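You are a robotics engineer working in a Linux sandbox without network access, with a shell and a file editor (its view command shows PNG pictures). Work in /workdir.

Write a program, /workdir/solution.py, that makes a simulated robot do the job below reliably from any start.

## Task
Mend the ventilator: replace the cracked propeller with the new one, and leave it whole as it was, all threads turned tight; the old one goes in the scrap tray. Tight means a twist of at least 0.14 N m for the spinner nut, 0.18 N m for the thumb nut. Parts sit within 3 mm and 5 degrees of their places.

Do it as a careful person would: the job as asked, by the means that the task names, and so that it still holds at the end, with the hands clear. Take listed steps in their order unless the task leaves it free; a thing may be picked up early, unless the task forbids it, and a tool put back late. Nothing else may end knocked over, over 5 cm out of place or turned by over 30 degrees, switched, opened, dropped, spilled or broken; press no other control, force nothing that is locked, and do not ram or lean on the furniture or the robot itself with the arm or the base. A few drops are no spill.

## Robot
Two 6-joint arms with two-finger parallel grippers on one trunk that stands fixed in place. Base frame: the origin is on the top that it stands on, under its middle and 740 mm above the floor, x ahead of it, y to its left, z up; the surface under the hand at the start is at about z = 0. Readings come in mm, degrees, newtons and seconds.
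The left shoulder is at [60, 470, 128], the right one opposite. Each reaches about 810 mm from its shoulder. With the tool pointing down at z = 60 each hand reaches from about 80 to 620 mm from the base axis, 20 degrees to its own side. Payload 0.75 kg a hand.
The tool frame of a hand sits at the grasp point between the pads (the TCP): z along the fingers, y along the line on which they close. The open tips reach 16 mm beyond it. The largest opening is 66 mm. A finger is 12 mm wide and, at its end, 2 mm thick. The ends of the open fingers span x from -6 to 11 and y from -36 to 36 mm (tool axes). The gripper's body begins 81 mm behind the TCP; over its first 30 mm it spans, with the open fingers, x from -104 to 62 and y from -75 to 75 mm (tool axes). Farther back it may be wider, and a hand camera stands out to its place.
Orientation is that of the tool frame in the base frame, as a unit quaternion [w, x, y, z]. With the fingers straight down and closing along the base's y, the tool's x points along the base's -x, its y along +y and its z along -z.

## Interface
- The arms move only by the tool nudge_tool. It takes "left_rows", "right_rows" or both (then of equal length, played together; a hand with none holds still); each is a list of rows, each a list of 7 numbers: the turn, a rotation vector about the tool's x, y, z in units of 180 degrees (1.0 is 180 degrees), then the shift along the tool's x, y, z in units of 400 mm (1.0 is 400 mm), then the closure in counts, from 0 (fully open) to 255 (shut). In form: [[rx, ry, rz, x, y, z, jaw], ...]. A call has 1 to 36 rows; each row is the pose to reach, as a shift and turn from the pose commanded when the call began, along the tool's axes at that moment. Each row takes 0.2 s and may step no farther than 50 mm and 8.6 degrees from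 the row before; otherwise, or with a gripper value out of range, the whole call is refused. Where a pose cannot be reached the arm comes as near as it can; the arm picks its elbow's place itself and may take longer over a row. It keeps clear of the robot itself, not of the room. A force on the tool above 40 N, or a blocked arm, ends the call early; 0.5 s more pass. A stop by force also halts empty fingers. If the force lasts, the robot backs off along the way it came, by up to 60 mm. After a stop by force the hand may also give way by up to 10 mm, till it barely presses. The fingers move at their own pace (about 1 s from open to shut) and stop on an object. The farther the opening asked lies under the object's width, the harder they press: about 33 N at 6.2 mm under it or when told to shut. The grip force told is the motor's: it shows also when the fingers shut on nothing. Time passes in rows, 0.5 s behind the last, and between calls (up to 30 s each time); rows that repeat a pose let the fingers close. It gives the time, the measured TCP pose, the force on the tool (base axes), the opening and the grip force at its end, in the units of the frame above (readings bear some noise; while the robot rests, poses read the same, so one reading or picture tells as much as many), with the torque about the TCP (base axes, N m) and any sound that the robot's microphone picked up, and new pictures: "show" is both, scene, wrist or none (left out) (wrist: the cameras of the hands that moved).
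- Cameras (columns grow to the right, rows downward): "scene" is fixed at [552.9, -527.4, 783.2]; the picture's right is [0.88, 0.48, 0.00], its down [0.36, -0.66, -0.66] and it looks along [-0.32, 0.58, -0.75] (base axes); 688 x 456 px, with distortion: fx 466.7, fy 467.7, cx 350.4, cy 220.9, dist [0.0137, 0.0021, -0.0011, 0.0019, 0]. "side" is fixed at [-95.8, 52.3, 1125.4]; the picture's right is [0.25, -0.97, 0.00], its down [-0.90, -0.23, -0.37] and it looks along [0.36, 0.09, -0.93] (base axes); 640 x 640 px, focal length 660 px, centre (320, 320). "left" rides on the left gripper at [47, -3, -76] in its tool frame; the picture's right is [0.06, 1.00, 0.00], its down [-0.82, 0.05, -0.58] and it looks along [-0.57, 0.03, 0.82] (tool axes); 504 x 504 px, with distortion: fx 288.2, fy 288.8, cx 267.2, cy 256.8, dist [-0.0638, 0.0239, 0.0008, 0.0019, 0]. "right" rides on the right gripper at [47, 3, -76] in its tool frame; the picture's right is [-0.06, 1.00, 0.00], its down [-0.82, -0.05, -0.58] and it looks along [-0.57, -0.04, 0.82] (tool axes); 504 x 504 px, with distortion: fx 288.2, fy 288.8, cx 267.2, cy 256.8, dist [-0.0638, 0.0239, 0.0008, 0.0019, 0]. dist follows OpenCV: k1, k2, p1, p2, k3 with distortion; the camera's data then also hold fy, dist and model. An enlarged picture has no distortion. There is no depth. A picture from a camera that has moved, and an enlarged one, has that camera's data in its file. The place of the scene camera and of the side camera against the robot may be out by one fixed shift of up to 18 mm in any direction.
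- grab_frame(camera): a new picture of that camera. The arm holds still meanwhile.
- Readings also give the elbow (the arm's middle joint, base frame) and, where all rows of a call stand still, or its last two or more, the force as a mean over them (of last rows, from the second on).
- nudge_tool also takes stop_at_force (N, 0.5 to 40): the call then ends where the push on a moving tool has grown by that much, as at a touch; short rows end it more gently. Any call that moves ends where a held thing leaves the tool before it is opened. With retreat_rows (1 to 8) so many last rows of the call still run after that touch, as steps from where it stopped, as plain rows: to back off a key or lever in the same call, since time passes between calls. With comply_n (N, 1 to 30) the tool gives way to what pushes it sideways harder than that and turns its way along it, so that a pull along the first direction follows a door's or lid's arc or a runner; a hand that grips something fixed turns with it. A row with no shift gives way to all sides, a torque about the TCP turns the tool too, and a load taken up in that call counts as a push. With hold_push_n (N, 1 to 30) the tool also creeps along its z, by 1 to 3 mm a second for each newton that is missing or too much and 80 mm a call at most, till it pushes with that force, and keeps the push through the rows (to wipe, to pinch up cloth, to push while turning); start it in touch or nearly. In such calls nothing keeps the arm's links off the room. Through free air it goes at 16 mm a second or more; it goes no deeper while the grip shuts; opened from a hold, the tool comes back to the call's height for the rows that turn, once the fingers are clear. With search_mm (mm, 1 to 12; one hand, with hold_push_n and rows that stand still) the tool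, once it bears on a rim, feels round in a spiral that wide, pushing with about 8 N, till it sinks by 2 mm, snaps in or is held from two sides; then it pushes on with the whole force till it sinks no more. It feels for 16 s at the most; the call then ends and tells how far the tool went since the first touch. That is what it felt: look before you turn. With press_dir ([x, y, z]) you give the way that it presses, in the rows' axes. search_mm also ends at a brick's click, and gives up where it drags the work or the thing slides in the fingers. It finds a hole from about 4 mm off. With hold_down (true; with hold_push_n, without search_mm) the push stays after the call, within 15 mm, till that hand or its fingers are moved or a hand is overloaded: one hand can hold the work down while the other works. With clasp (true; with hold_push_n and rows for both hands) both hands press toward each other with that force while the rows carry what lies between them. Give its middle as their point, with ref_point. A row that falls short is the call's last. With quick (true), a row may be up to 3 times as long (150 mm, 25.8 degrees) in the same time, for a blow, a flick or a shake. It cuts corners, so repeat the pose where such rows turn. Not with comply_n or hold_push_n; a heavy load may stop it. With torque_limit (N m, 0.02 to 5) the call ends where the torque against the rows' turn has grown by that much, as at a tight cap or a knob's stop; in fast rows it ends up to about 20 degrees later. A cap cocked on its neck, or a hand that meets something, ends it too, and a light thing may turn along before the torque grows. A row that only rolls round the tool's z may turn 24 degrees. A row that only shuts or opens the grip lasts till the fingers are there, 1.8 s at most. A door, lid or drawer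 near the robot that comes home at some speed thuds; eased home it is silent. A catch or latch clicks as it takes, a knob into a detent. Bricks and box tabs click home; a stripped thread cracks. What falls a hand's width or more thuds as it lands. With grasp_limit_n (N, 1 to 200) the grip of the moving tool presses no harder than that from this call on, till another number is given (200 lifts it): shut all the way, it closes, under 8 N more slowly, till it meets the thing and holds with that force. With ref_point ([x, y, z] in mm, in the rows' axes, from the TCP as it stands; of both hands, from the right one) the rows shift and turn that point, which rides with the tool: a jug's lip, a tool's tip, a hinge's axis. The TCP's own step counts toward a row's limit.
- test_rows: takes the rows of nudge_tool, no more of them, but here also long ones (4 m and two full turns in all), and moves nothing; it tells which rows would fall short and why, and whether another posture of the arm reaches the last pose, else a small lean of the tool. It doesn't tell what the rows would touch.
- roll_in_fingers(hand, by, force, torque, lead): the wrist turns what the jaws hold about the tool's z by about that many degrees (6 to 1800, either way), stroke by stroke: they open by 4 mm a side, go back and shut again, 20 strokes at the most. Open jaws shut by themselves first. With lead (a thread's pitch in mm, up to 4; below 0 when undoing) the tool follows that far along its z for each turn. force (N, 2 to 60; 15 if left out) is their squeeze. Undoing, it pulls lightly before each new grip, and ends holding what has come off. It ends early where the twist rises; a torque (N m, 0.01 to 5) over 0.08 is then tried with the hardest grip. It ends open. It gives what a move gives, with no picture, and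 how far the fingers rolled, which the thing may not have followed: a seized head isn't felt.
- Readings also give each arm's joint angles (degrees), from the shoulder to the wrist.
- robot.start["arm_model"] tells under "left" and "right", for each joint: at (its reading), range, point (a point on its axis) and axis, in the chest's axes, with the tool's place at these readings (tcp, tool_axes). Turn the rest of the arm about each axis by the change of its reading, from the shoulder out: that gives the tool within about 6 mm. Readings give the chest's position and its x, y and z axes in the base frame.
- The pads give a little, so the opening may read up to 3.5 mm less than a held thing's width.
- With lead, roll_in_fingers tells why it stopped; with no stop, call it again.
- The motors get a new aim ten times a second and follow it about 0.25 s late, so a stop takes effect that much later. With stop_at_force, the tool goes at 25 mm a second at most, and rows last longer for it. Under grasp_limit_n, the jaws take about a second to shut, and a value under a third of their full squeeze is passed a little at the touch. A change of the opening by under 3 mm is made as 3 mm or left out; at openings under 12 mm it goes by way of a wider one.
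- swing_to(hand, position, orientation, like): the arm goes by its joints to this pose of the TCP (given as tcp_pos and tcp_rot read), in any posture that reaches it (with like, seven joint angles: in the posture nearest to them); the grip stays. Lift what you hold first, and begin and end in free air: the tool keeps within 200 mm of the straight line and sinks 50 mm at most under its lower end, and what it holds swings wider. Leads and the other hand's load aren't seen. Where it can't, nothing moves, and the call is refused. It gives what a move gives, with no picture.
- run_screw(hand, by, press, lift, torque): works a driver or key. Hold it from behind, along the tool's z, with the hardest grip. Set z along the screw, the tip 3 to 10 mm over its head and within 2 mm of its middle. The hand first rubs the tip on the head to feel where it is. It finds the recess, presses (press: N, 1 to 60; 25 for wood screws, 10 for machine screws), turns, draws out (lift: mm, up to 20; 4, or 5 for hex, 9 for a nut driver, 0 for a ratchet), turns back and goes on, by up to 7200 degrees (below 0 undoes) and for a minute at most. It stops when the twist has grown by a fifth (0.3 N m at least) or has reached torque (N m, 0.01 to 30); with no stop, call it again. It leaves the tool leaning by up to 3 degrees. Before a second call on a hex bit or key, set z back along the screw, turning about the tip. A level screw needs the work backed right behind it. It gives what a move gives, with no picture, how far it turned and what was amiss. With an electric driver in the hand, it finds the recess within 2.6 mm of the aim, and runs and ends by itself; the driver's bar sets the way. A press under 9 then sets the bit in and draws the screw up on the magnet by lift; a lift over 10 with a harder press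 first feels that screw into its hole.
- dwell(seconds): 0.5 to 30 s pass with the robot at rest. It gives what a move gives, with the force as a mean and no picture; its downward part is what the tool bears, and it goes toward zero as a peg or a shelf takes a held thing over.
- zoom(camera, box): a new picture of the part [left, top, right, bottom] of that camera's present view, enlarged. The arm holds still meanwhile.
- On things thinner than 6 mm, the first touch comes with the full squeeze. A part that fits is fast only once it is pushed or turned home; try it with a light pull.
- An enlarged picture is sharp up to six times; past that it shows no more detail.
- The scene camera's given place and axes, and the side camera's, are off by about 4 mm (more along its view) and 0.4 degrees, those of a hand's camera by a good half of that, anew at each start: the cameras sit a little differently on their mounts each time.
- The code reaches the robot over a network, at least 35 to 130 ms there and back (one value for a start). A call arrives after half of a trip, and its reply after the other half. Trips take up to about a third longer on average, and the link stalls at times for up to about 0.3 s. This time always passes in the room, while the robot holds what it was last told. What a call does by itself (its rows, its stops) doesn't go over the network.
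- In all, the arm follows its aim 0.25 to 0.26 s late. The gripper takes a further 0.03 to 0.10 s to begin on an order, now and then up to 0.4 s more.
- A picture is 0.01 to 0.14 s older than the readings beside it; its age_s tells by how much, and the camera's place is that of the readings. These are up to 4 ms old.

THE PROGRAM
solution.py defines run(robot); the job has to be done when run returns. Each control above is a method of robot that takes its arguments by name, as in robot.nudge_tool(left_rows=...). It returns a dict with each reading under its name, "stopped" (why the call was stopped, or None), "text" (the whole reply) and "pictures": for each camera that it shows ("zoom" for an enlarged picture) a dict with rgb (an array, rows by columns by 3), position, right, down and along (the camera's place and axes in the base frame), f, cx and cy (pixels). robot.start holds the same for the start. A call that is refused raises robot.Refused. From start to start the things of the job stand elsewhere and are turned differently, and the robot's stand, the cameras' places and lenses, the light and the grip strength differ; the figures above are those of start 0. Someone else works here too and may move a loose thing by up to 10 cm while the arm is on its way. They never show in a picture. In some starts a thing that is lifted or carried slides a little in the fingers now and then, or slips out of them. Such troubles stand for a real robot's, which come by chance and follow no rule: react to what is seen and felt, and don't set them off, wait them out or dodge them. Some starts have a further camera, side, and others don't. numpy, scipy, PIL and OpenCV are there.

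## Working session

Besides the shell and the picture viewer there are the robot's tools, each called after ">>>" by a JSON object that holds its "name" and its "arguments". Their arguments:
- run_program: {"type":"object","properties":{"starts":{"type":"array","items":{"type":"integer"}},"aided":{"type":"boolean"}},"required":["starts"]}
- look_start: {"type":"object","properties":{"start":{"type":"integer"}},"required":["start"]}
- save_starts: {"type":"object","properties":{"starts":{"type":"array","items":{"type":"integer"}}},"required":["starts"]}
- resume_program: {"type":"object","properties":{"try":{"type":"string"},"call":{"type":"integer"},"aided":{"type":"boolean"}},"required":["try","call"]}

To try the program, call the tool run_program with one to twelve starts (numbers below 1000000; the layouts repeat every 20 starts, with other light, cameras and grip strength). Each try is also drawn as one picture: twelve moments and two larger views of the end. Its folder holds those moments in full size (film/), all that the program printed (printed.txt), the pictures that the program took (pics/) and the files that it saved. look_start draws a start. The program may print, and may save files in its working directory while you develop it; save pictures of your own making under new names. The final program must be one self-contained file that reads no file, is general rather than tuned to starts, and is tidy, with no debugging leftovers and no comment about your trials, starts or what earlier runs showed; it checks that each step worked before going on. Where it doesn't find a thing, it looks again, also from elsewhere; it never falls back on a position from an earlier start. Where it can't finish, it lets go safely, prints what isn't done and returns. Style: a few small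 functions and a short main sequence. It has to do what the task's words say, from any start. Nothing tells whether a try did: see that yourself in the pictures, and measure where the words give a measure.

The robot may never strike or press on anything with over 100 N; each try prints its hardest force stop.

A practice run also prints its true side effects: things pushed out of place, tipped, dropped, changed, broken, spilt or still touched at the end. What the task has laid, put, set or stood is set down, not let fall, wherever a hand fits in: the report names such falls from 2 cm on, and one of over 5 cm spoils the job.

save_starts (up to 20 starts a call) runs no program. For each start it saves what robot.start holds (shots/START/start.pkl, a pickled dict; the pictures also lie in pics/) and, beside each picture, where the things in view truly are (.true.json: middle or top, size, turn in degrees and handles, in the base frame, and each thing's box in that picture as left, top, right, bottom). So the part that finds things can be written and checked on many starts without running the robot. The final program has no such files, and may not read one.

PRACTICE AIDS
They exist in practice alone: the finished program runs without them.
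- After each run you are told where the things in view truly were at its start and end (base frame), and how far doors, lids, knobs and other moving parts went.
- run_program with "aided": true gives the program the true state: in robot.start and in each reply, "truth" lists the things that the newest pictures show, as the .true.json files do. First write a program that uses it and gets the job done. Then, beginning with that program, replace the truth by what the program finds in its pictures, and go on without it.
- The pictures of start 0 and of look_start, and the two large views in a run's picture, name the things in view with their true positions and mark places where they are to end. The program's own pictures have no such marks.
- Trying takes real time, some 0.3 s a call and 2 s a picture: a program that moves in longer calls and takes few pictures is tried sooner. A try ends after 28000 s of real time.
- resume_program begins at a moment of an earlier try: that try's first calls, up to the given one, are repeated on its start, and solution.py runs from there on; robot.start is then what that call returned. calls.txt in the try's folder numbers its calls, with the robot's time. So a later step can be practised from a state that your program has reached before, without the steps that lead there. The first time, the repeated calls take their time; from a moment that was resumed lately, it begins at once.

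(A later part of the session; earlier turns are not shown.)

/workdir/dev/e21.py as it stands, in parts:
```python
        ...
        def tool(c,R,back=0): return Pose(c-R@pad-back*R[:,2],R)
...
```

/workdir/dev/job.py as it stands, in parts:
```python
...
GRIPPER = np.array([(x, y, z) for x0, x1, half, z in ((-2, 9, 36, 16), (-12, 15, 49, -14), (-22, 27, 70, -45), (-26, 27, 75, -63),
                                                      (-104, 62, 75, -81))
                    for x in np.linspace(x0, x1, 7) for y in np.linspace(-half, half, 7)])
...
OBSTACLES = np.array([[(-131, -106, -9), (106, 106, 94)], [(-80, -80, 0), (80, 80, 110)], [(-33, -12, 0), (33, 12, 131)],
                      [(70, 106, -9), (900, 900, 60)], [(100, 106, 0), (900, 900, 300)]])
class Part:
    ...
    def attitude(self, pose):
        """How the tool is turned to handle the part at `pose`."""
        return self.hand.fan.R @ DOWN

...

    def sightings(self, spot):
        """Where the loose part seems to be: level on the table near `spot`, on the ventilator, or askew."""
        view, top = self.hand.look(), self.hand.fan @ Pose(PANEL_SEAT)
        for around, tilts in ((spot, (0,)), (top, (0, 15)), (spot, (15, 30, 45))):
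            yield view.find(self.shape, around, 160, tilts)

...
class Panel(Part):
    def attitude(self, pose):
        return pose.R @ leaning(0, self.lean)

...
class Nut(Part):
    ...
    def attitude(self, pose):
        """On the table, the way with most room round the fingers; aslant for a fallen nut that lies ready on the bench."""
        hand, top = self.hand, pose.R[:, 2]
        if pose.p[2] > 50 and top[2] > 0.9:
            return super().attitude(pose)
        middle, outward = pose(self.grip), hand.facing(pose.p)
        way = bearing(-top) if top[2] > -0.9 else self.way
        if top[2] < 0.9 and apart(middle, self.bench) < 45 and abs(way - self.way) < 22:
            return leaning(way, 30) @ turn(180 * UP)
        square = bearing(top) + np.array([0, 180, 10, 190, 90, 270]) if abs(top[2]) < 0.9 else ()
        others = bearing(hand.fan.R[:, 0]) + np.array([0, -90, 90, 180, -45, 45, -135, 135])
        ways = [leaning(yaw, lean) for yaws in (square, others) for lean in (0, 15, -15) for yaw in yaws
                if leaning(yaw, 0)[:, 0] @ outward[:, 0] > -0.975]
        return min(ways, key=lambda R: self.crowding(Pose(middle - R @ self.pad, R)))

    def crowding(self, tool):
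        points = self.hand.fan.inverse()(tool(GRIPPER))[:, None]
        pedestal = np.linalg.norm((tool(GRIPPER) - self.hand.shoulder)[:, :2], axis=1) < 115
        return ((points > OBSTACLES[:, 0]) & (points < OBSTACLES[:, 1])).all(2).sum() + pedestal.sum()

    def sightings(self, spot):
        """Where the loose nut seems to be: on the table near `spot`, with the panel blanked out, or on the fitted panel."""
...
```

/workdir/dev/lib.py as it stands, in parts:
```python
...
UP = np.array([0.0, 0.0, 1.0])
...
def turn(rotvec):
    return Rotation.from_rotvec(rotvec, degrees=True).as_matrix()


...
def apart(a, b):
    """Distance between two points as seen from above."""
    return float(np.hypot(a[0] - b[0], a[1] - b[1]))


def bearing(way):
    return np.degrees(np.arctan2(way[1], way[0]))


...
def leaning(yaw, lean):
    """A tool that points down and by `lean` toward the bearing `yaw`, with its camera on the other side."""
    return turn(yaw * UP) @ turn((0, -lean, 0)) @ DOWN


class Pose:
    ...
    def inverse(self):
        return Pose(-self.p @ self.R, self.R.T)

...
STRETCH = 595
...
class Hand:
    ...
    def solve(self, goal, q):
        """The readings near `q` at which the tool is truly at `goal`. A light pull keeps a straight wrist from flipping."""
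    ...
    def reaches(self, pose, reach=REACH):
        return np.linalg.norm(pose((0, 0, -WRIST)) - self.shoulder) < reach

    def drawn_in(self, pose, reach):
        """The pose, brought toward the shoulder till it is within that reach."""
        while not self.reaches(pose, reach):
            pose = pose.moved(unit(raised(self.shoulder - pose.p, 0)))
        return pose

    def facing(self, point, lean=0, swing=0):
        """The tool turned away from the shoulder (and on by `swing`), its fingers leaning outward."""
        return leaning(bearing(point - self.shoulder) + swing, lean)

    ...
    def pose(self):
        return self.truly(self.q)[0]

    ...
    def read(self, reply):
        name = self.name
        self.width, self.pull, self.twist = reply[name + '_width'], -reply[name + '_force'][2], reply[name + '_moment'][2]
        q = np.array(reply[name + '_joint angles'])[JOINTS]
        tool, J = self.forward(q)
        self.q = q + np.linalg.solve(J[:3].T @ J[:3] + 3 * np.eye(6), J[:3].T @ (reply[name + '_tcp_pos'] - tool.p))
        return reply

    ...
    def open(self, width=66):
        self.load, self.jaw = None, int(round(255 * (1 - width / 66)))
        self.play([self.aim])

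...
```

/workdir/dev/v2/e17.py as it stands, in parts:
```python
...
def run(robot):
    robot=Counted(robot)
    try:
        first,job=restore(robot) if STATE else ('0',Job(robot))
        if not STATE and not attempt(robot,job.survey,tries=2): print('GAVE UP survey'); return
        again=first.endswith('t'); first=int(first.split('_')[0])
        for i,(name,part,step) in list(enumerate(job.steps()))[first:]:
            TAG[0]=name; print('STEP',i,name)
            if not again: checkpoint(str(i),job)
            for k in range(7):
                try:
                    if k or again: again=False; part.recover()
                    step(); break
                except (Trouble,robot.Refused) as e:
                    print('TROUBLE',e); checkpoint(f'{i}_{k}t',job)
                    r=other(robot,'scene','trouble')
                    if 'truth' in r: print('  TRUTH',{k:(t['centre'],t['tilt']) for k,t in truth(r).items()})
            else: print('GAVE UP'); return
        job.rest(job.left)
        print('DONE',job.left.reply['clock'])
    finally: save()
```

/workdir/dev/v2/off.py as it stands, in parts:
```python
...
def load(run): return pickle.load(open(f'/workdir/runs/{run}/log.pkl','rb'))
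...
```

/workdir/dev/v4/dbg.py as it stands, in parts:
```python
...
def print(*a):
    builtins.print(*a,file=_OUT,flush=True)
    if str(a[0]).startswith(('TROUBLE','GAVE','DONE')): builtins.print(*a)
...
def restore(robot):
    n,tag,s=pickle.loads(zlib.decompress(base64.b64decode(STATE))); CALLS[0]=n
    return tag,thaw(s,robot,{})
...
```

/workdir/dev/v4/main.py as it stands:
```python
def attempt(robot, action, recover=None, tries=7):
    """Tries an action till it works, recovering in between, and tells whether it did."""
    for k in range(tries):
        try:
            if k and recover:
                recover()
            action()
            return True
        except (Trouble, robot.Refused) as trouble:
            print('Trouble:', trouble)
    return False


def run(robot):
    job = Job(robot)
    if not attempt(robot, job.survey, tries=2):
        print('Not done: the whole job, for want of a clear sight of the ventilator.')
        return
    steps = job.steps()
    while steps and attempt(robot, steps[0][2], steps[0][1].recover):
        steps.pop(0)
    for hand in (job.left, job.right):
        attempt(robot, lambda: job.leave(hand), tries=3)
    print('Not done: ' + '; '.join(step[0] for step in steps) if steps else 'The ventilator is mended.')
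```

```bash
cd /workdir; tail -42 runs/068_start304/dbg.txt | cut -c1-200; echo ------; grep -n -A200 "STEP 0" runs/068_start306/dbg.txt | grep -v " roll \| trim " | cut -c1-210
```

```text
  l close thumb nut w 26.1 g 33.2 held [-1.07  0.54 20.7 ]
  l trim c44 miss [ 0.2  -1.05  0.2 ]
  l close thumb nut w 26.1 g 33.5 held [-1.07  0.03 21.2 ]
  l roll -330 t=86.4 q6 164.7 a-q 0.30 Mz -0.02 p [103.85  46.77 111.74] F [1.6 2.3 1.9] w 26.1 
  l trim c50 miss [ 0.52 -0.93 -0.  ]
  l close thumb nut w 26.1 g 32.6 held [-0.55 -0.1  20.91]
  l roll -330 t=97.4 q6 164.3 a-q 0.70 Mz -0.04 p [103.75  47.07 112.44] F [ 0.1 -4.5  6.5] w 26.1 
  l trim c55 miss [ 0.34 -0.48 -0.61]
  l close thumb nut w 25.4 g 32.6 held [-0.4  -0.18 20.47]
  l roll -330 t=106.9 q6 164.5 a-q 0.50 Mz -0.02 p [103.65  47.11 112.49] F [-1.   5.8  0.6] w 25.4 
  l trim c60 miss [ 0.64 -0.7  -1.3 ]
  l close thumb nut w 25.4 g 32.5 held [-0.49  0.22 19.41]
  l roll -330 t=116.7 q6 164.5 a-q 0.50 Mz -0.02 p [103.92  47.09 112.48] F [-0.5  1.2  1.5] w 25.4 
  l trim c66 miss [-0.2  -0.42 -2.03]
  l close thumb nut w 25.7 g 32.7 held [-0.26  0.16 19.  ]
  l roll -330 t=127.9 q6 164.8 a-q 0.20 Mz -0.06 p [103.84  47.15 112.75] F [-0.1  1.   0.7] w 25.4 
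  l move t=134.7 c72 to [103.75  47.57 115.58] miss [ 0.68  1.16 -2.35] rot [ 0.5  -0.12 -0.32] F [-0.3  3.8 -2. ] w 36.3 
  l move t=136.3 c73 to [103.75  47.57 115.58] miss [ 0.96 -0.82 -1.35] rot [ 0.04 -0.09 -0.06] F [ 0.4 -4.3  1.7] w 36.3 
  l trim c75 miss [-0.53 -0.58 -1.26]
  l trim c75 miss [-0.53 -0.58 -1.26]
  l close thumb nut w 25.4 g 33.3 held [-0.63  0.28 19.93]
  l roll -329 t=143.1 q6 164.6 a-q 0.40 Mz -0.03 p [103.71  46.97 114.86] F [1.1 2.  0.3] w 25.4 
  l move t=149.9 c81 to [103.7   47.57 116.5 ] miss [ 1.22  0.25 -1.41] rot [ 0.4  -0.34  0.13] F [ 0.7 -1.7 -0.2] w 36.3 
  l trim c82 miss [ 0.12 -0.03 -1.3 ]
  l trim c82 miss [ 0.12 -0.03 -1.3 ]
  l close thumb nut w 25.7 g 33.0 held [ 0.14  0.06 19.71]
  l roll -329 t=155.6 q6 164.6 a-q 0.40 Mz -0.01 p [103.69  47.37 116.09] F [ 1.4 -3.2  3.2] w 25.4 
  l move t=157.0 c85 to [103.69  47.37 126.09] miss [ 0.1   0.69 -3.68] rot [0.66 0.04 0.26] F [-0.5  1.  -4.8] w 25.4 PRESS
  l move t=159.1 c86 to [103.37  47.74 147.7 ] miss [-1.17 -0.11 -6.53] rot [0.86 0.3  0.07] F [-0.5 -1.5 -1.7] w 25.4 
  HOLD #14 thumb nut moved [-0.8  -0.98  0.97] tilt 0.9 at [101.84  46.92 122.44] truth [111.0, 50.0] foot 121.0 tilt 3
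TROUBLE the left arm cannot reach [119. 228.  54.]
CHECKPOINT 0_0t call 87
  HOLD #15 thumb nut moved [ 0.01  0.03 -0.03] tilt 0.9 at [101.86  46.93 122.69] truth [111.0, 50.0] foot 121.0 tilt 3
TROUBLE the left arm cannot reach [119. 228.  54.]
CHECKPOINT 0_1t call 89
  HOLD #16 thumb nut moved [-0.02 -0.02  0.04] tilt 0.9 at [101.84  46.81 122.74] truth [111.0, 50.0] foot 121.0 tilt 3
TROUBLE the left arm cannot reach [119. 228.  54.]
CHECKPOINT 0_2t call 91
  HOLD #17 thumb nut moved [ 0.02  0.   -0.02] tilt 0.8 at [101.86  46.72 122.82] truth [111.0, 50.0] foot 121.0 tilt 3
TROUBLE the left arm cannot reach [119. 228.  54.]
CHECKPOINT 0_3t call 93
GAVE UP
------
39:STEP 0 take the thumb nut off
40-  l move t=66.4 c31 to [165.22 102.43 160.  ] miss [ 0.77 -0.65 -0.17] rot [ 0.27 -0.28  0.13] F [-0.4  0.7 -1.2] w 65.9 
41-  l move t=68.0 c32 to [165.22 102.43 146.  ] miss [-0.11 -0.94 -0.72] rot [ 0.02 -0.05  0.1 ] F [-0.8  1.7 -0.8] w 65.9 
42-  l move t=71.9 c34 to [165.22 102.43 111.  ] miss [ 0.06 -0.24 -0.59] rot [ 0.35 -0.13  0.1 ] F [ 0.7 -1.5  1. ] w 40.9 
44-  l close thumb nut w 26.2 g 32.7 held [ 0.27  0.68 20.35]
46-  l close thumb nut w 25.6 g 32.6 held [-1.31  0.18 20.62]
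49-  l close thumb nut w 25.8 g 33.0 held [-0.01  0.15 19.69]
52-  l close thumb nut w 26.0 g 32.8 held [-0.85  0.04 19.19]
55-  l close thumb nut w 26.2 g 32.5 held [-0.82 -0.32 18.98]
57-  l move t=120.9 c60 to [165.19 102.43 114.67] miss [ 0.48  0.34 -2.16] rot [ 0.28 -0.04  0.09] F [ 0.8 -0.9 -0.4] w 36.1 
58-  l move t=122.7 c61 to [165.19 102.43 114.67] miss [ 0.3   0.32 -1.77] rot [ 0.32 -0.02  0.07] F [-0.1 -0.8  0.4] w 36.1 
59-  l move t=124.3 c62 to [165.19 102.43 114.67] miss [-0.11 -0.66 -1.45] rot [0.   0.09 0.04] F [ 0.4 -3.2 -0.4] w 36.1 
62-  l close thumb nut w 26.2 g 32.8 held [-0.54  0.01 19.55]
65-  l close thumb nut w 26.2 g 32.5 held [-0.62  0.04 19.61]
68-  l close thumb nut w 26.0 g 33.2 held [-0.73 -0.06 19.31]
70-  l move t=150.5 c75 to [165.68 102.18 125.2 ] miss [-0.27  0.05 -2.  ] rot [ 0.39  0.08 -0.15] F [ 0.7 -0.7 -4.6] w 25.8 PRESS
71-   >> stopped in row 8 (left hand): the held thing left the tool; the commanded pose is now the measured one
72-TROUBLE the thumb nut slipped out of the fingers
73-CHECKPOINT 0_0t call 76
74-  l move t=157.2 c79 to [163.21 100.98 160.  ] miss [-2.44  0.38  0.06] rot [0.04 0.84 0.02] F [ 0.1 -2.1  1.5] w 45.6 
75-  l move t=163.3 c81 to [165.22 102.43 160.  ] miss [-1.24  0.4   1.  ] rot [ 0.02  0.36 -0.13] F [ 1.1 -2.   0.1] w 65.9 
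76-  l move t=165.0 c82 to [165.22 102.43 146.  ] miss [-0.99  1.16  2.23] rot [-0.25  0.29 -0.23] F [-0.5 -0.5  0.6] w 65.9 
77-   fit #14 THUMB_NUT [165.24 102.33  96.89] rot [0.   0.   0.15] moved [ 0.01 -0.09  6.89] hits 92 1.00 truth [163.0, 100.0] foot 96.0 tilt 0 yaw 59.0
78-   fit #14 THUMB_NUT [165.24 102.33  96.89] rot [0.   0.   0.15] moved [ 0.01 -0.09  3.89] hits 92 1.00 truth [163.0, 100.0] foot 96.0 tilt 0 yaw 59.0
79-   fit #14 THUMB_NUT [165.24 102.33  96.89] rot [0.   0.   0.15] moved [ 0.01 -0.09  0.89] hits 92 1.00 truth [163.0, 100.0] foot 96.0 tilt 0 yaw 59.0
80-  INSPECT thumb nut [ 0.01 -0.09  6.89] tilt 0.0 hits 92 1.00
81-  l move t=166.8 c84 to [165.22 102.43 152.  ] miss [-0.29  0.63  0.76] rot [-0.    0.13 -0.23] F [-0.2  1.1 -0.7] w 65.9 
82-  l move t=170.5 c86 to [165.22 102.43 117.  ] miss [-1.02  0.44  0.67] rot [-0.19  0.2   0.08] F [-0.4  0.4  0.2] w 40.9 
84-  l close thumb nut w 26.2 g 33.4 held [-0.5   0.76 22.26]
86-  l close thumb nut w 26.0 g 33.3 held [-0.88 -0.14 22.46]
87-   >> stopped in row 6 (left hand): the held thing left the tool; the commanded pose is now the measured one
88-TROUBLE the thumb nut slipped out of the fingers
89-CHECKPOINT 0_1t call 94
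90-  l move t=186.7 c97 to [171.6  110.13 160.  ] miss [ 0.54 -0.4  -1.24] rot [ 0.09 -0.   -0.12] F [ 0.5 -1.8 -0.6] w 45.8 
91-  l move t=191.4 c100 to [165.22 102.43 160.  ] miss [ 0.34 -1.28  0.96] rot [-0.49 -0.09 -0.08] F [-0.8  0.7 -1. ] w 65.7 
92-  l move t=193.0 c101 to [165.22 102.43 146.  ] miss [ 0.2  -0.48  0.83] rot [-0.26 -0.03 -0.17] F [ 0.8 -2.1  1.8] w 65.7 
93-   fit #15 THUMB_NUT [165.26 102.26  97.48] rot [0.   0.   0.15] moved [ 0.04 -0.17  7.48] hits 92 1.00 truth [163.0, 100.0] foot 96.0 tilt 0 yaw 94.0
94-   fit #15 THUMB_NUT [165.26 102.26  97.48] rot [0.   0.   0.15] moved [ 0.04 -0.17  4.48] hits 92 1.00 truth [163.0, 100.0] foot 96.0 tilt 0 yaw 94.0
95-   fit #15 THUMB_NUT [165.26 102.26  97.48] rot [0.   0.   0.15] moved [ 0.04 -0.17  1.48] hits 92 1.00 truth [163.0, 100.0] foot 96.0 tilt 0 yaw 94.0
96-  INSPECT thumb nut [ 0.04 -0.17  7.48] tilt 0.0 hits 92 1.00
97-  l move t=194.9 c103 to [165.22 102.43 152.  ] miss [-0.08 -0.78  0.45] rot [-0.01  0.14 -0.25] F [ 0.9 -4.   1.5] w 65.7 
98-  l move t=198.6 c105 to [165.22 102.43 117.  ] miss [-0.02  0.64  0.3 ] rot [ 0.16  0.   -0.02] F [ 0.6 -0.2 -0.1] w 40.7 
100-  l close thumb nut w 26.2 g 33.3 held [ 0.29  0.27 21.5 ]
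102-  l close thumb nut w 26.2 g 33.5 held [-1.27 -0.12 21.88]
104-  l move t=211.8 c113 to [165.31 101.46 128.11] miss [ 0.43  0.56 -1.43] rot [ 0.1  -0.08  0.29] F [ 0.9 -0.2 -4.4] w 26.2 PRESS
105-   >> heard: thud
106-   >> stopped in row 7 (left hand): the held thing left the tool; the commanded pose is now the measured one
107-TROUBLE the thumb nut slipped out of the fingers
108-CHECKPOINT 0_2t call 114
109-  l move t=217.6 c117 to [165.63 101.37 160.  ] miss [ 0.94 -0.68 -1.45] rot [ 0.08 -0.18  0.26] F [-0.1 -0.4 -0.5] w 45.6 
110-  l move t=223.6 c119 to [165.22 102.43 160.  ] miss [ 0.23 -0.18 -0.74] rot [ 0.19 -0.12 -0.  ] F [-0.7  1.4 -1.1] w 65.5 
111-  l move t=225.3 c120 to [165.22 102.43 146.  ] miss [-0.08 -0.46 -0.16] rot [-0.26 -0.1   0.24] F [-0.9  0.9 -0.9] w 65.5 
112-   fit #16 THUMB_NUT NONE truth [-19.0, 91.0] foot -6.0 tilt 90 yaw 67.0
113-   fit #16 THUMB_NUT NONE truth [-19.0, 91.0] foot -6.0 tilt 90 yaw 67.0
114-   fit #16 THUMB_NUT NONE truth [-19.0, 91.0] foot -6.0 tilt 90 yaw 67.0
115-  l move t=227.4 c122 to [165.22 102.43 171.  ] miss [ 0.19 -0.33 -0.88] rot [ 0.01 -0.04  0.18] F [-0.5  0.7 -1.8] w 65.5 
116-   fit #17 THUMB_NUT NONE truth [-19.0, 91.0] foot -6.0 tilt 90 yaw 67.0
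117-   fit #17 THUMB_NUT NONE truth [-19.0, 91.0] foot -6.0 tilt 90 yaw 67.0
118-   fit #17 THUMB_NUT NONE truth [-19.0, 91.0] foot -6.0 tilt 90 yaw 67.0
119-  INSPECT thumb nut None
120-  l move t=232.8 c125 to [157.14 131.53 200.  ] miss [ 0.04  0.65 -0.19] rot [ 0.04 -0.09 -0.1 ] F [ 0.5 -1.1  0.4] w 65.5 
121-   find #18 THUMB_NUT NONE truth [-19.0, 91.0] foot -6.0 tilt 90 yaw 67.0
122-   find #18 THUMB_NUT NONE truth [-19.0, 91.0] foot -6.0 tilt 90 yaw 67.0
123-  l move t=240.0 c127 to [ 55.79 132.7  200.  ] miss [1.03 0.18 1.81] rot [-0.43 -0.29  0.4 ] F [ 1.6 -1.   0.5] w 65.5 
124-   find #19 THUMB_NUT NONE truth [-19.0, 91.0] foot -6.0 tilt 90 yaw 67.0
125-   find #19 THUMB_NUT [-25.23  97.35  13.35] rot [ 22.74  87.9  -22.74] moved [-80.65  -5.35  13.35] hits 53 0.83 truth [-19.0, 91.0] foot -6.0 tilt 90 yaw 67.0
126-  l move t=245.6 c129 to [ 21.81  97.88 201.81] miss [ 0.32  0.21 -0.28] rot [-0.05 -0.1   0.06] F [-0.8  1.4  0.2] w 65.5 
127-   find #20 THUMB_NUT [-25.43  96.47  13.35] rot [113.44 -25.16 113.44] moved [-0.2  -0.88 -0.  ] hits 63 0.98 truth [-19.0, 91.0] foot -6.0 tilt 90 yaw 67.0
128-  l move t=251.8 c131 to [-25.43  96.47 160.  ] miss [ 0.24 -1.63 -0.93] rot [-0.17 -0.21 -0.15] F [-0.5 -2.2  0.3] w 65.5 
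129-  l move t=253.9 c132 to [-25.43  96.47  91.  ] miss [ 0.37 -0.16  0.47] rot [-0.08 -0.13  0.16] F [-0.2  0.   0.1] w 65.5 
130-   find #21 THUMB_NUT [-25.8   95.68  13.35] rot [ 18.32  88.64 -18.32] moved [-0.37 -0.79 13.35] hits 66 1.00 truth [-19.0, 91.0] foot -6.0 tilt 90 yaw 67.0
131-  l move t=257.0 c134 to [-25.06  96.31 160.  ] miss [-0.23  0.24 -1.93] rot [ 0.45 -0.21  0.11] F [-0.3 -2.3 -0.4] w 65.5 
132-  l move t=259.4 c135 to [-15.7   91.32 160.  ] miss [-1.57  0.31  0.49] rot [ 0.06  0.32 -0.19] F [ 0.7  1.9 -1.5] w 65.5 
133-   >> left hand out of reach, approached as far as the arm can: row 2 (row 2: the arm would meet the robot's body; short by 13.0 mm and 0.0 degrees)
134-TROUBLE the left arm was at the end of its reach
135-CHECKPOINT 0_3t call 136
136-GAVE UP
```

View /workdir/runs/068_start306/film.png

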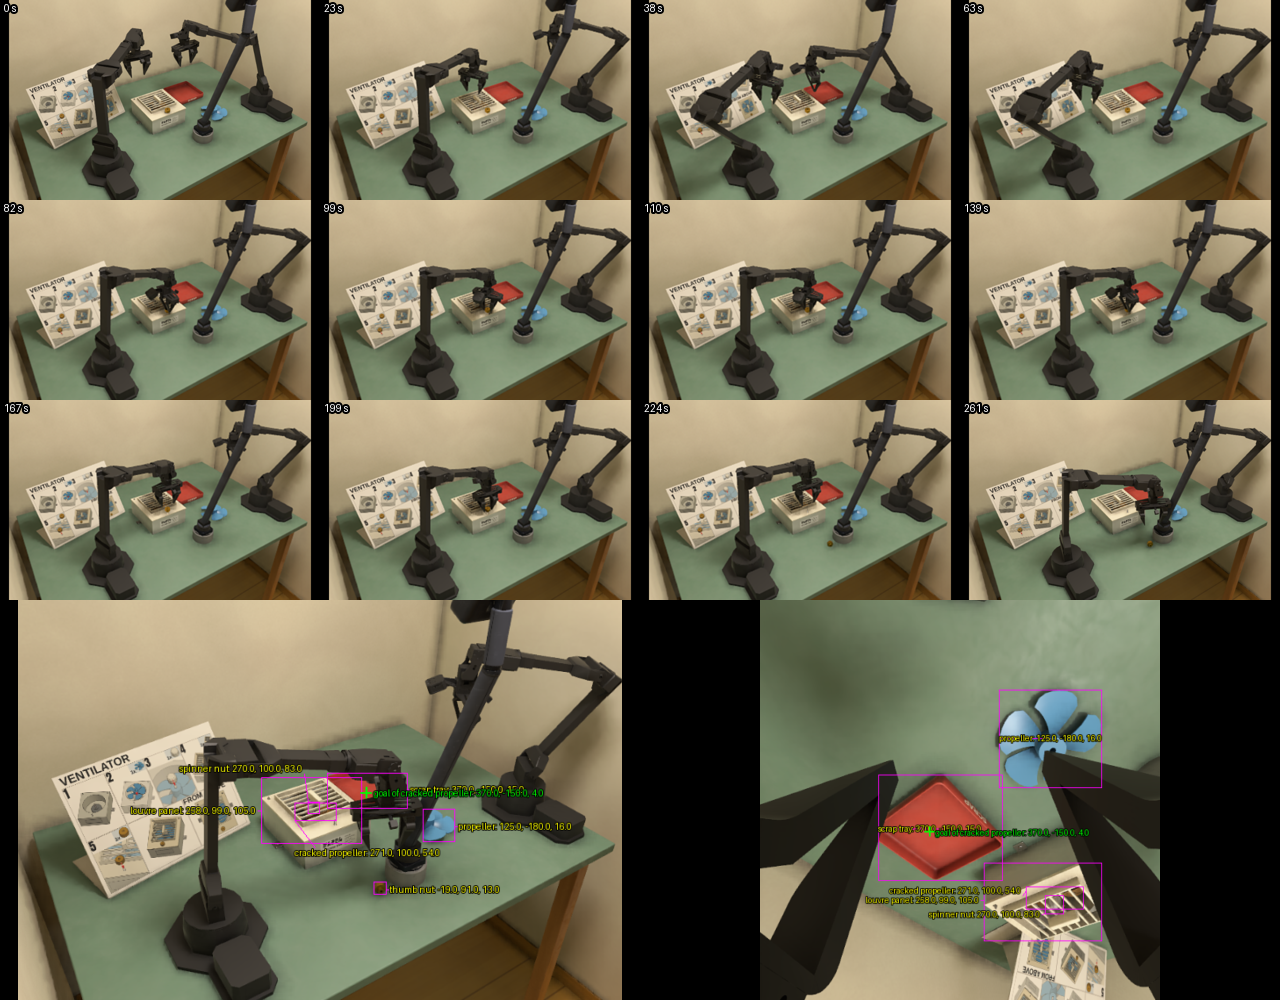

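```bash
cd /workdir; grep -rh "would meet" runs/*/dbg.txt | cut -c1-170 | sort | uniq -c | sort -rn | head -20; grep -l "would meet" runs/*/dbg.txt; cat runs/068_start306/calls.txt | sed -n 125,137p | cut -c1-400; python3 - <<'E'
import pickle,glob
f=sorted(glob.glob('/workdir/shots/*/start.pkl'))[0]
s=pickle.load(open(f,'rb'))
print(s['arm_model']['left'])
E
```

```text
      3    >> left hand out of reach, approached as far as the arm can: row 1 (row 1: the arm would meet the robot's body; short by 6.0 mm and 1.0 degrees)
      3    >> left hand out of reach, approached as far as the arm can: row 1 (row 1: the arm would meet the robot's body; short by 5.0 mm and 1.0 degrees)
      2    >> left hand out of reach, approached as far as the arm can: row 5 (row 5: the arm would meet the robot's body; short by 6.0 mm and 0.0 degrees)
      2    >> left hand out of reach, approached as far as the arm can: row 5 (row 5: the arm would meet the robot's body; short by 12.0 mm and 0.0 degrees)
      1    >> left hand out of reach, approached as far as the arm can: row 6 (row 6: the arm would meet the robot's body; short by 17.0 mm and 0.0 degrees)
      1    >> left hand out of reach, approached as far as the arm can: row 5 (row 5: the arm would meet the robot's body; short by 8.0 mm and 0.0 degrees)
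      1    >> left hand out of reach, approached as far as the arm can: row 5 (row 5: the arm would meet the robot's body; short by 7.0 mm and 0.0 degrees)
      1    >> left hand out of reach, approached as far as the arm can: row 5 (row 5: the arm would meet the robot's body; short by 14.0 mm and 0.0 degrees)
      1    >> left hand out of reach, approached as far as the arm can: row 5 (row 5: the arm would meet the robot's body; short by 13.0 mm and 0.0 degrees)
      1    >> left hand out of reach, approached as far as the arm can: row 5 (row 5: the arm would meet the robot's body; short by 11.0 mm and 0.0 degrees)
      1    >> left hand out of reach, approached as far as the arm can: row 4 (row 4: the arm would meet the robot's body; short by 4.0 mm and 0.0 degrees)
      1    >> left hand out of reach, approached as far as the arm can: row 3 (row 3: the arm would meet the robot's body; short by 6.0 mm and 1.0 degrees)
      1    >> left hand out of reach, approached as far as the arm can: row 3 (row 3: the arm would meet the robot's body; short by 4.0 mm and 0.0 degrees)
      1    >> left hand out of reach, approached as far as the arm can: row 3 (row 3: the arm would meet the robot's body; short by 27.0 mm and 0.0 degrees)
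      1    >> left hand out of reach, approached as far as the arm can: row 2 (row 2: the arm would meet the robot's body; short by 5.0 mm and 2.0 degrees)
      1    >> left hand out of reach, approached as far as the arm can: row 2 (row 2: the arm would meet the robot's body; short by 13.0 mm and 0.0 degrees)
      1    >> left hand out of reach, approached as far as the arm can: row 1 (row 1: the arm would meet the robot's body; short by 3.0 mm and 1.0 degrees)
      1    >> left hand out of reach, approached as far as the arm can: row 1 (row 1: the arm would meet the robot's body; short by 18.0 mm and 5.0 degrees)
      1    >> left hand out of reach, approached as far as the arm can: row 1 (row 1: the arm would meet the robot's body; short by 16.0 mm and 4.0 degrees)
      1    > left hand out of reach, approached as far as the arm can: row 6 (row 6: the arm would meet the robot's body; short by 7.0 mm and 0.0 degrees)
runs/045_start4/dbg.txt
runs/048_start4/dbg.txt
runs/049_start4/dbg.txt
runs/050_start4/dbg.txt
runs/068_start306/dbg.txt
runs/068_start309/dbg.txt
125 232.8 s nudge_tool
126 232.9 s grab_frame
127 240.0 s nudge_tool
128 240.2 s grab_frame
129 245.6 s nudge_tool
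130 245.7 s grab_frame
131 251.8 s nudge_tool
132 253.9 s nudge_tool
133 254.0 s grab_frame
134 257.0 s nudge_tool
135 259.4 s nudge_tool
136 260.5 s nudge_tool
{'at': [59.69, 12.4, 0.0, 57.08, 0.03, 111.15, 59.52], 'range': [[-175.0, 175.0], [-104.0, 70.0], [0.0, 0.0], [2.0, 178.0], [-175.0, 175.0], [-105.0, 126.0], [-175.0, 175.0]], 'point': [[60.0, 470.0, -48.0], [60.0, 470.0, 0.0], [60.0, 470.0, 0.0], [121.9, 364.2, 280.2], [216.4, 202.5, 350.4], [263.7, 121.6, 385.4], [263.1, 122.6, 280.7]], 'axis': [[0.0, 0.0, -1.0], [0.8633, 0.5047, 0.0], [0.0, 0.0, 0.0], [0.8633, 0.5047, 0.0], [-0.4727, 0.8085, -0.3506], [0.8634, 0.5046, -0.0005], [0.0059, -0.0092, 0.9999]], 'slides': [False, False, False, False, False, False, False], 'tcp': [262.6, 123.5, 185.7], 'tool_axes': [[-1.0, 0.0023, 0.0051], [0.0023, 1.0, 0.0091], [-0.0051, 0.0091, -0.9999]]}
```

```bash
cd /workdir; cat dev/off.py; cat > /tmp/t1.py <<'E'
import sys,os
os.chdir('/tmp')
src=''.join(open('/workdir/dev/'+f).read() for f in ('lib.py','job.py','main.py','dbg.py'))
exec(src)
import builtins; P=builtins.print
STATE=open('/workdir/runs/068_start304/ck_0_0t.txt').read()
tag,job=restore(None)
n=job.thumb; h=job.left
spot=n.parking[0]; pose=Pose(spot,n.seat.R)
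R=n.attitude(pose); P(spot, bearing(-R[:,0]), Pose(R=R).tilt, bearing(spot-h.shoulder), h.q)
middle=pose(n.grip)
for lean in (0,15,-15):
  for yaw in (0,-90,90,180,-45,45,-135,135):
    R=leaning(yaw+bearing(h.fan.R[:,0]),lean)
    try: q=h.solve(Pose(middle+[0,0,35]-R@n.pad,R),np.r_[h.q[:5],0])
    except Trouble: q=None
    P(lean,yaw,n.crowding(Pose(middle-R@n.pad,R)),round(leaning(yaw,0)[:,0]@h.facing(spot)[:,0],2),q)
E
python3 /tmp/t1.py
```

```text
# offline helpers
import sys,pickle,os
exec(open('/workdir/dev/lib.py').read())
if os.path.exists('/workdir/dev/job.py'): exec(open('/workdir/dev/job.py').read())
sys.path.insert(0,'/workdir/dev')
from sheet import sheet
np.set_printoptions(precision=2, suppress=True, linewidth=220)
def load(run): return pickle.load(open(f'/workdir/runs/{run}/log.pkl','rb'))
def getview(l):
    v=View(l['pic'])
    if 'cam' in l: v.pose=Pose(*l['cam'])
    v.tag=l['tag']
    if 'p' in l: v.tool=Pose(l['p'],l['R'])
    return v
def views(run,*tags):
    L=load(run); return [getview(L[t] if isinstance(t,int) else [l for l in L if l['tag']==t][0]) for t in tags]
def draw(v,items,k=2,crop=None,solids=()):
    im=cv2.resize(v.rgb[:,:,::-1].copy(),None,fx=k,fy=k,interpolation=cv2.INTER_CUBIC)
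    for it in items:
        e,pose=it[:2]; col=it[2] if len(it)>2 else (255,0,255)
        e=np.atleast_2d(np.array(e,float))
        uv=v.project(pose(e[:,:3]))
        for p in (uv+0.5)*k-0.5:
            if np.abs(p).max()<1e4: cv2.circle(im,tuple((p*16).astype(int)),20,col,-1,cv2.LINE_AA,4)
    if crop is not None:
        c=((v.project(np.array(crop[0],float))+0.5)*k).astype(int); r=int(crop[1]*k)
        im=cv2.copyMakeBorder(im,r,r,r,r,cv2.BORDER_CONSTANT); c=np.clip(c,0,np.array(v.size)*k); im=im[c[1]:c[1]+2*r,c[0]:c[0]+2*r].copy()
    cv2.putText(im,v.tag,(5,15),0,0.5,(255,255,0),1)
    return im

def bundle(vs,model,par,poses,prior,slack,reaches=(6,4,3,2,2,2)):
    par=np.array(par,float); p0=par.copy(); X=np.zeros((len(vs),6)); prior=np.array(prior,float); slack=np.array(slack,float)
    for reach in reaches:
        sh=model(par)
        M=[v.match(sh,P.moved(x[:3],x[3:]),reach,v.image(sh,0.7)) for v,x,P in zip(vs,X,poses)]
        def res(z):
            e=model(z[:len(par)]).edges; out=[]
            for v,x,P,(s,f,uv,ac) in zip(vs,z[len(par):].reshape(-1,6),poses,M):
                out.append(((v.project(P.moved(x[:3],x[3:])(e[f,:3]))-uv[f])*ac[f]).sum(1))
            return out
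        def cost(z):
            k=max(reach/5,0.7); r=np.concatenate(res(z))/k
            return np.r_[k*np.sign(r)*np.sqrt(np.log1p(r*r)),(z[len(par):].reshape(-1,6)/slack).ravel(),(z[:len(par)]-p0)/prior]
        z=least_squares(cost,np.r_[par,X.ravel()],method='lm').x; par,X=z[:len(par)],z[len(par):].reshape(-1,6)
    for v,x,r,m in zip(vs,X,res(z),M): print(v.tag,x,'hits',(abs(r)<1).sum(),'of',m[0].sum(),'med',np.median(abs(r)).round(2))
    print('par',par)
    return par,[P.moved(x[:3],x[3:]) for x,P in zip(X,poses)]
[119.26 227.46   0.  ] 88.93265499905718 1.2074182697257333e-06 -76.26398543528875 [ 85.07  14.72  87.13  -4.71  78.21 164.9 ]
0 0 7 0.24 [ 76.23  -9.85 136.09  -2.99  52.89  81.01]
0 -90 3 0.97 [ 76.26  -9.83 136.06  -3.05  52.92  -8.92]
0 90 0 -0.97 None
0 180 7 -0.24 [ 76.29  -9.85 136.09  -3.09  52.86 -98.87]
0 -45 2 0.85 [ 76.24  -9.83 136.07  -3.01  52.91  36.03]
0 45 0 -0.52 [ 76.24  -9.87 136.11  -3.    52.85 126.02]
0 -135 0 0.52 [ 76.28  -9.84 136.07  -3.09  52.9  -53.88]
0 135 0 -0.85 [  76.28   -9.87  136.11   -3.07   52.84 -143.89]
15 0 5 0.24 [ 88.61 -10.36 138.26 -21.58  52.08 104.75]
15 -90 0 0.97 [ 72.39 -18.98 146.26   4.31  37.88 -17.95]
15 90 5 -0.97 None
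15 180 9 -0.24 [  65.13   -5.48  133.04   12.3    59.15 -118.65]
15 -45 0 0.85 [ 83.68 -17.55 145.03 -16.44  40.51  52.67]
15 45 7 -0.52 [ 85.78  -3.38 130.64 -15.77  62.14 142.41]
15 -135 0 0.52 [ 64.58 -13.04 140.91  15.56  47.98 -77.49]
15 135 8 -0.85 [  71.05   -0.52  127.2     3.69   66.19 -152.51]
-15 0 11 0.24 [ 65.08  -5.46 133.03  12.38  59.2   61.26]
-15 -90 13 0.97 [ 78.87   0.3  126.2   -6.39  67.37  -4.67]
-15 90 0 -0.97 None
-15 180 6 -0.24 [ 88.67 -10.34 138.26 -21.69  52.1  -75.12]
-15 -45 18 0.85 [ 71.02  -0.48 127.16   3.71  66.27  27.45]
-15 45 0 -0.52 [ 64.53 -13.06 140.94  15.68  47.97 102.37]
-15 -135 9 0.52 [ 85.81  -3.34 130.6  -15.83  62.2  -37.53]
-15 135 1 -0.85 [  83.73  -17.58  145.06  -16.55   40.45 -127.19]
```

```bash
cd /workdir; python3 - <<'E'
s=open('dev/lib.py').read()
s=s.replace('''    def drawn_in(self, pose, reach):''','''    def can_take(self, pose):
        """Whether the tool can take the pose, with the wrist well short of its stops."""
        try:
            return self.reaches(pose, STRETCH) and abs(self.solve(pose, np.r_[self.q[:5], 0])[5]) < 162
        except Trouble:
            return False

    def drawn_in(self, pose, reach):''')
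open('dev/lib.py','w').write(s)
s=open('dev/job.py').read()
old=s[s.index("        middle, outward = pose(self.grip), hand.facing(pose.p)\n"):s.index("    def sightings(self, spot):\n        \"\"\"Where the loose nut")]
new='''        middle, way = pose(self.grip), bearing(-top) if top[2] > -0.9 else self.way
        if top[2] < 0.9 and apart(middle, self.bench) < 45 and abs(way - self.way) < 22:
            return leaning(way, 30) @ turn(180 * UP)
        square = bearing(top) + np.array([0, 180, 10, 190, 90, 270]) if abs(top[2]) < 0.9 else ()
        others = bearing(hand.fan.R[:, 0]) + np.array([0, -90, 90, 180, -45, 45, -135, 135])
        ways = [leaning(yaw, lean) for yaws in (square, others) for lean in (0, 15, -15) for yaw in yaws]
        tools = sorted((Pose(middle - R @ self.pad, R) for R in ways), key=self.crowding)
        return next(filter(hand.can_take, tools), tools[0]).R

    def crowding(self, tool):
        """How much of the gripper would be in the way of something, the arm's pedestal and the robot's pole included."""
        points = tool(GRIPPER)
        local = self.hand.fan.inverse()(points)[:, None]
        posts = sum((np.hypot(*(points - foot)[:, :2].T) < radius).sum() for foot, radius in ((self.hand.shoulder, 115), (0, 55)))
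        return ((local > OBSTACLES[:, 0]) & (local < OBSTACLES[:, 1])).all(2).sum() + posts

'''
s=s.replace(old,new)
open('dev/job.py','w').write(s)
E
python3 /tmp/t1.py | head -1; dev/mk.sh e17.py runs/068_start306/ck_0_2t.txt
```

```text
[119.26 227.46   0.  ] 43.93265499905719 0.0 -76.26398543528875 [ 85.07  14.72  87.13  -4.71  78.21 164.9 ]
```

>>> {"name": "resume_program", "arguments": {"try": "068_start306", "call": 114, "aided": true}}

```text
start 306: the program ran to its end; ended at 1145 s after 523 calls; force stops 0; side effects: none; picture: runs/069_start306/film.png
truly, at the start (base frame, mm): propeller middle [125.0, -180.0, 16.0], turned -140.0 degrees; louvre panel middle [257.0, 100.0, 105.0], turned -90.0 degrees; spinner nut middle [270.0, 100.0, 83.0], turned -90.0 degrees; thumb nut middle [163.0, 100.0, 100.0], turned -90.0 degrees; cracked propeller middle [271.0, 100.0, 54.0], turned -90.0 degrees; scrap tray top [370.0, -150.0, 4.0], turned -90.0 degrees; scrap tray middle [370.0, -150.0, 15.0], turned -90.0 degrees; fan leaflet middle [439.0, 456.0, 133.0], turned -77.0 degrees
truly, at the end (base frame, mm): propeller middle [270.0, 98.0, 54.0], turned -147.0 degrees; louvre panel middle [257.0, 101.0, 105.0], turned -90.0 degrees; spinner nut middle [270.0, 100.0, 83.0], turned -50.0 degrees; thumb nut middle [163.0, 100.0, 100.0], turned -28.0 degrees; cracked propeller middle [372.0, -149.0, 20.0], turned -109.0 degrees; scrap tray top [370.0, -150.0, 4.0], turned -90.0 degrees; fan leaflet middle [439.0, 456.0, 133.0], turned -77.0 degrees; scrap tray middle [370.0, -150.0, 15.0], turned -90.0 degrees
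TROUBLE the thumb nut slipped out of the fingers
TROUBLE the thumb nut slipped out of the fingers
TROUBLE the new propeller slipped out of the fingers
DONE 1145.0
```

```bash
cd /workdir; grep -n -B7 -A1 "^TROUBLE" runs/069_start306/dbg.txt | cut -c1-200; grep -n "TRUTH" runs/069_start306/dbg.txt | cut -c1-400
```

```text
27-  l move t=260.6 c138 to [-16.48 100.88 160.  ] miss [-0.34  0.8  -0.79] rot [ 0.29  0.13 -0.1 ] F [-0.4 -2.1  0.6] w 65.5 
28-  l move t=263.0 c139 to [-16.48 100.88  51.99] miss [ 0.5  -0.81 -0.63] rot [ 0.07 -0.14 -0.04] F [ 0.   1.7 -1.4] w 65.5 
29-   find #7 THUMB_NUT [-26.39  95.78  13.35] rot [ 17.82  88.71 -17.82] moved [0.15 0.87 0.  ] hits 50 0.89 truth [-19.0, 91.0] foot -6.0 tilt 90 yaw 67.0
30-  l move t=267.4 c142 to [-16.25  94.12  23.01] miss [ 1.4  -0.   -0.53] rot [0.05 0.18 0.04] F [ 0.8  1.5 -1.4] w 40.5 
31-  l trim c146 miss [ 0.17 -0.38  0.04]
32-  l close thumb nut w 19.5 g 33.1 held [-4.58 10.23  8.93]
33-   >> stopped in row 7 (left hand): the held thing left the tool; the commanded pose is now the measured one
34:TROUBLE the thumb nut slipped out of the fingers
35-CHECKPOINT 0_0t call 148
--
54-   find #12 THUMB_NUT [-24.84  94.29  13.35] rot [68.63 70.28 70.28] moved [-0.97 -1.29 13.35] hits 59 0.98 truth [-17.0, 95.0] foot -4.0 tilt 90 yaw 91.0
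55-  l move t=313.0 c168 to [-14.09 104.9   51.99] miss [0.3  0.74 0.15] rot [0.04 0.08 0.05] F [ 0.2  2.6 -0.6] w 65.9 
56-   find #13 THUMB_NUT [-25.04  94.63  13.35] rot [68.61 70.32 70.32] moved [-0.2   0.34  0.  ] hits 50 0.85 truth [-17.0, 95.0] foot -4.0 tilt 90 yaw 91.0
57-  l move t=317.6 c171 to [-14.1   97.49  23.01] miss [-0.86 -0.06 -0.5 ] rot [ 0.27  0.18 -0.23] F [-0.2 -0.7 -0.6] w 40.9 
58-  l trim c173 miss [-0.09 -0.3  -0.27]
59-  l close thumb nut w 19.7 g 32.6 held [-0.27 11.12  9.87]
60-   >> stopped in row 7 (left hand): the held thing left the tool; the commanded pose is now the measured one
61:TROUBLE the thumb nut slipped out of the fingers
62-CHECKPOINT 0_1t call 175
--
229-   find #44 NEW_PROPELLER [ 130.84 -184.7    -0.06] rot [-0.15 -0.16 32.56] moved [ 0.16 -0.06  0.15] hits 172 0.88 truth [125.0, -180.0] foot 0.0 tilt 0 yaw -140.0
230-  r move t=694.1 c374 to [ 130.64 -184.94   39.03] miss [ 1.02 -0.8  -0.19] rot [-0.11 -0.15 -0.29] F [ 0.9  0.9 -0.6] w 52.5 
231-  r trim c377 miss [ 0.46 -0.21  0.02]
232-  r close new propeller w 35.5 g 32.7 held [14.06  0.05 36.6 ]
233-  r move t=701.1 c379 to [ 130.68 -184.65   69.15] miss [-1.23 -1.66 -1.56] rot [-0.29  0.18  0.14] F [ 0.1 -1.3 -3.2] w 35.5 
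234-  HOLD #45 new propeller moved [0.07 0.28 0.22] tilt 0.3 at [ 129.55 -186.28   28.6 ] truth [124.0, -182.0] foot 28.0 tilt 0
235-   >> stopped in row 7 (right hand): the held thing left the tool; the commanded pose is now the measured one
236:TROUBLE the new propeller slipped out of the fingers
237-CHECKPOINT 4_0t call 381
36:  TRUTH {'propeller': ([125.0, -180.0, 16.0], 0), 'louvre panel': ([258.0, 99.0, 105.0], 0), 'spinner nut': ([270.0, 100.0, 83.0], 0), 'thumb nut': ([-17.0, 95.0, 13.0], 90), 'cracked propeller': ([271.0, 100.0, 54.0], 0), 'scrap tray': ([370.0, -150.0, 15.0], 0)}
63:  TRUTH {'propeller': ([125.0, -180.0, 16.0], 0), 'louvre panel': ([258.0, 99.0, 105.0], 0), 'spinner nut': ([270.0, 100.0, 83.0], 0), 'thumb nut': ([-16.0, 99.0, 13.0], 90), 'cracked propeller': ([271.0, 100.0, 54.0], 0), 'scrap tray': ([370.0, -150.0, 15.0], 0)}
238:  TRUTH {'propeller': ([139.0, -169.0, 16.0], 0), 'louvre panel': ([-7.0, 198.0, 20.0], 0), 'spinner nut': ([261.0, 303.0, 13.0], 0), 'thumb nut': ([175.0, 279.0, 10.0], 0), 'cracked propeller': ([372.0, -149.0, 20.0], 0), 'scrap tray': ([370.0, -150.0, 15.0], 0), 'fan leaflet': ([439.0, 456.0, 133.0], 0)}
```

```bash
cd /workdir; sed -i 's/recover=None, tries=7/recover=None, tries=10/' dev/main.py; sed -i 's/for k in range(7):/for k in range(10):/' dev/e17.py; dev/mk.sh e17.py; mkdir -p dev/v5; cp dev/lib.py dev/job.py dev/main.py dev/v5/
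```

```text
(no output)
```

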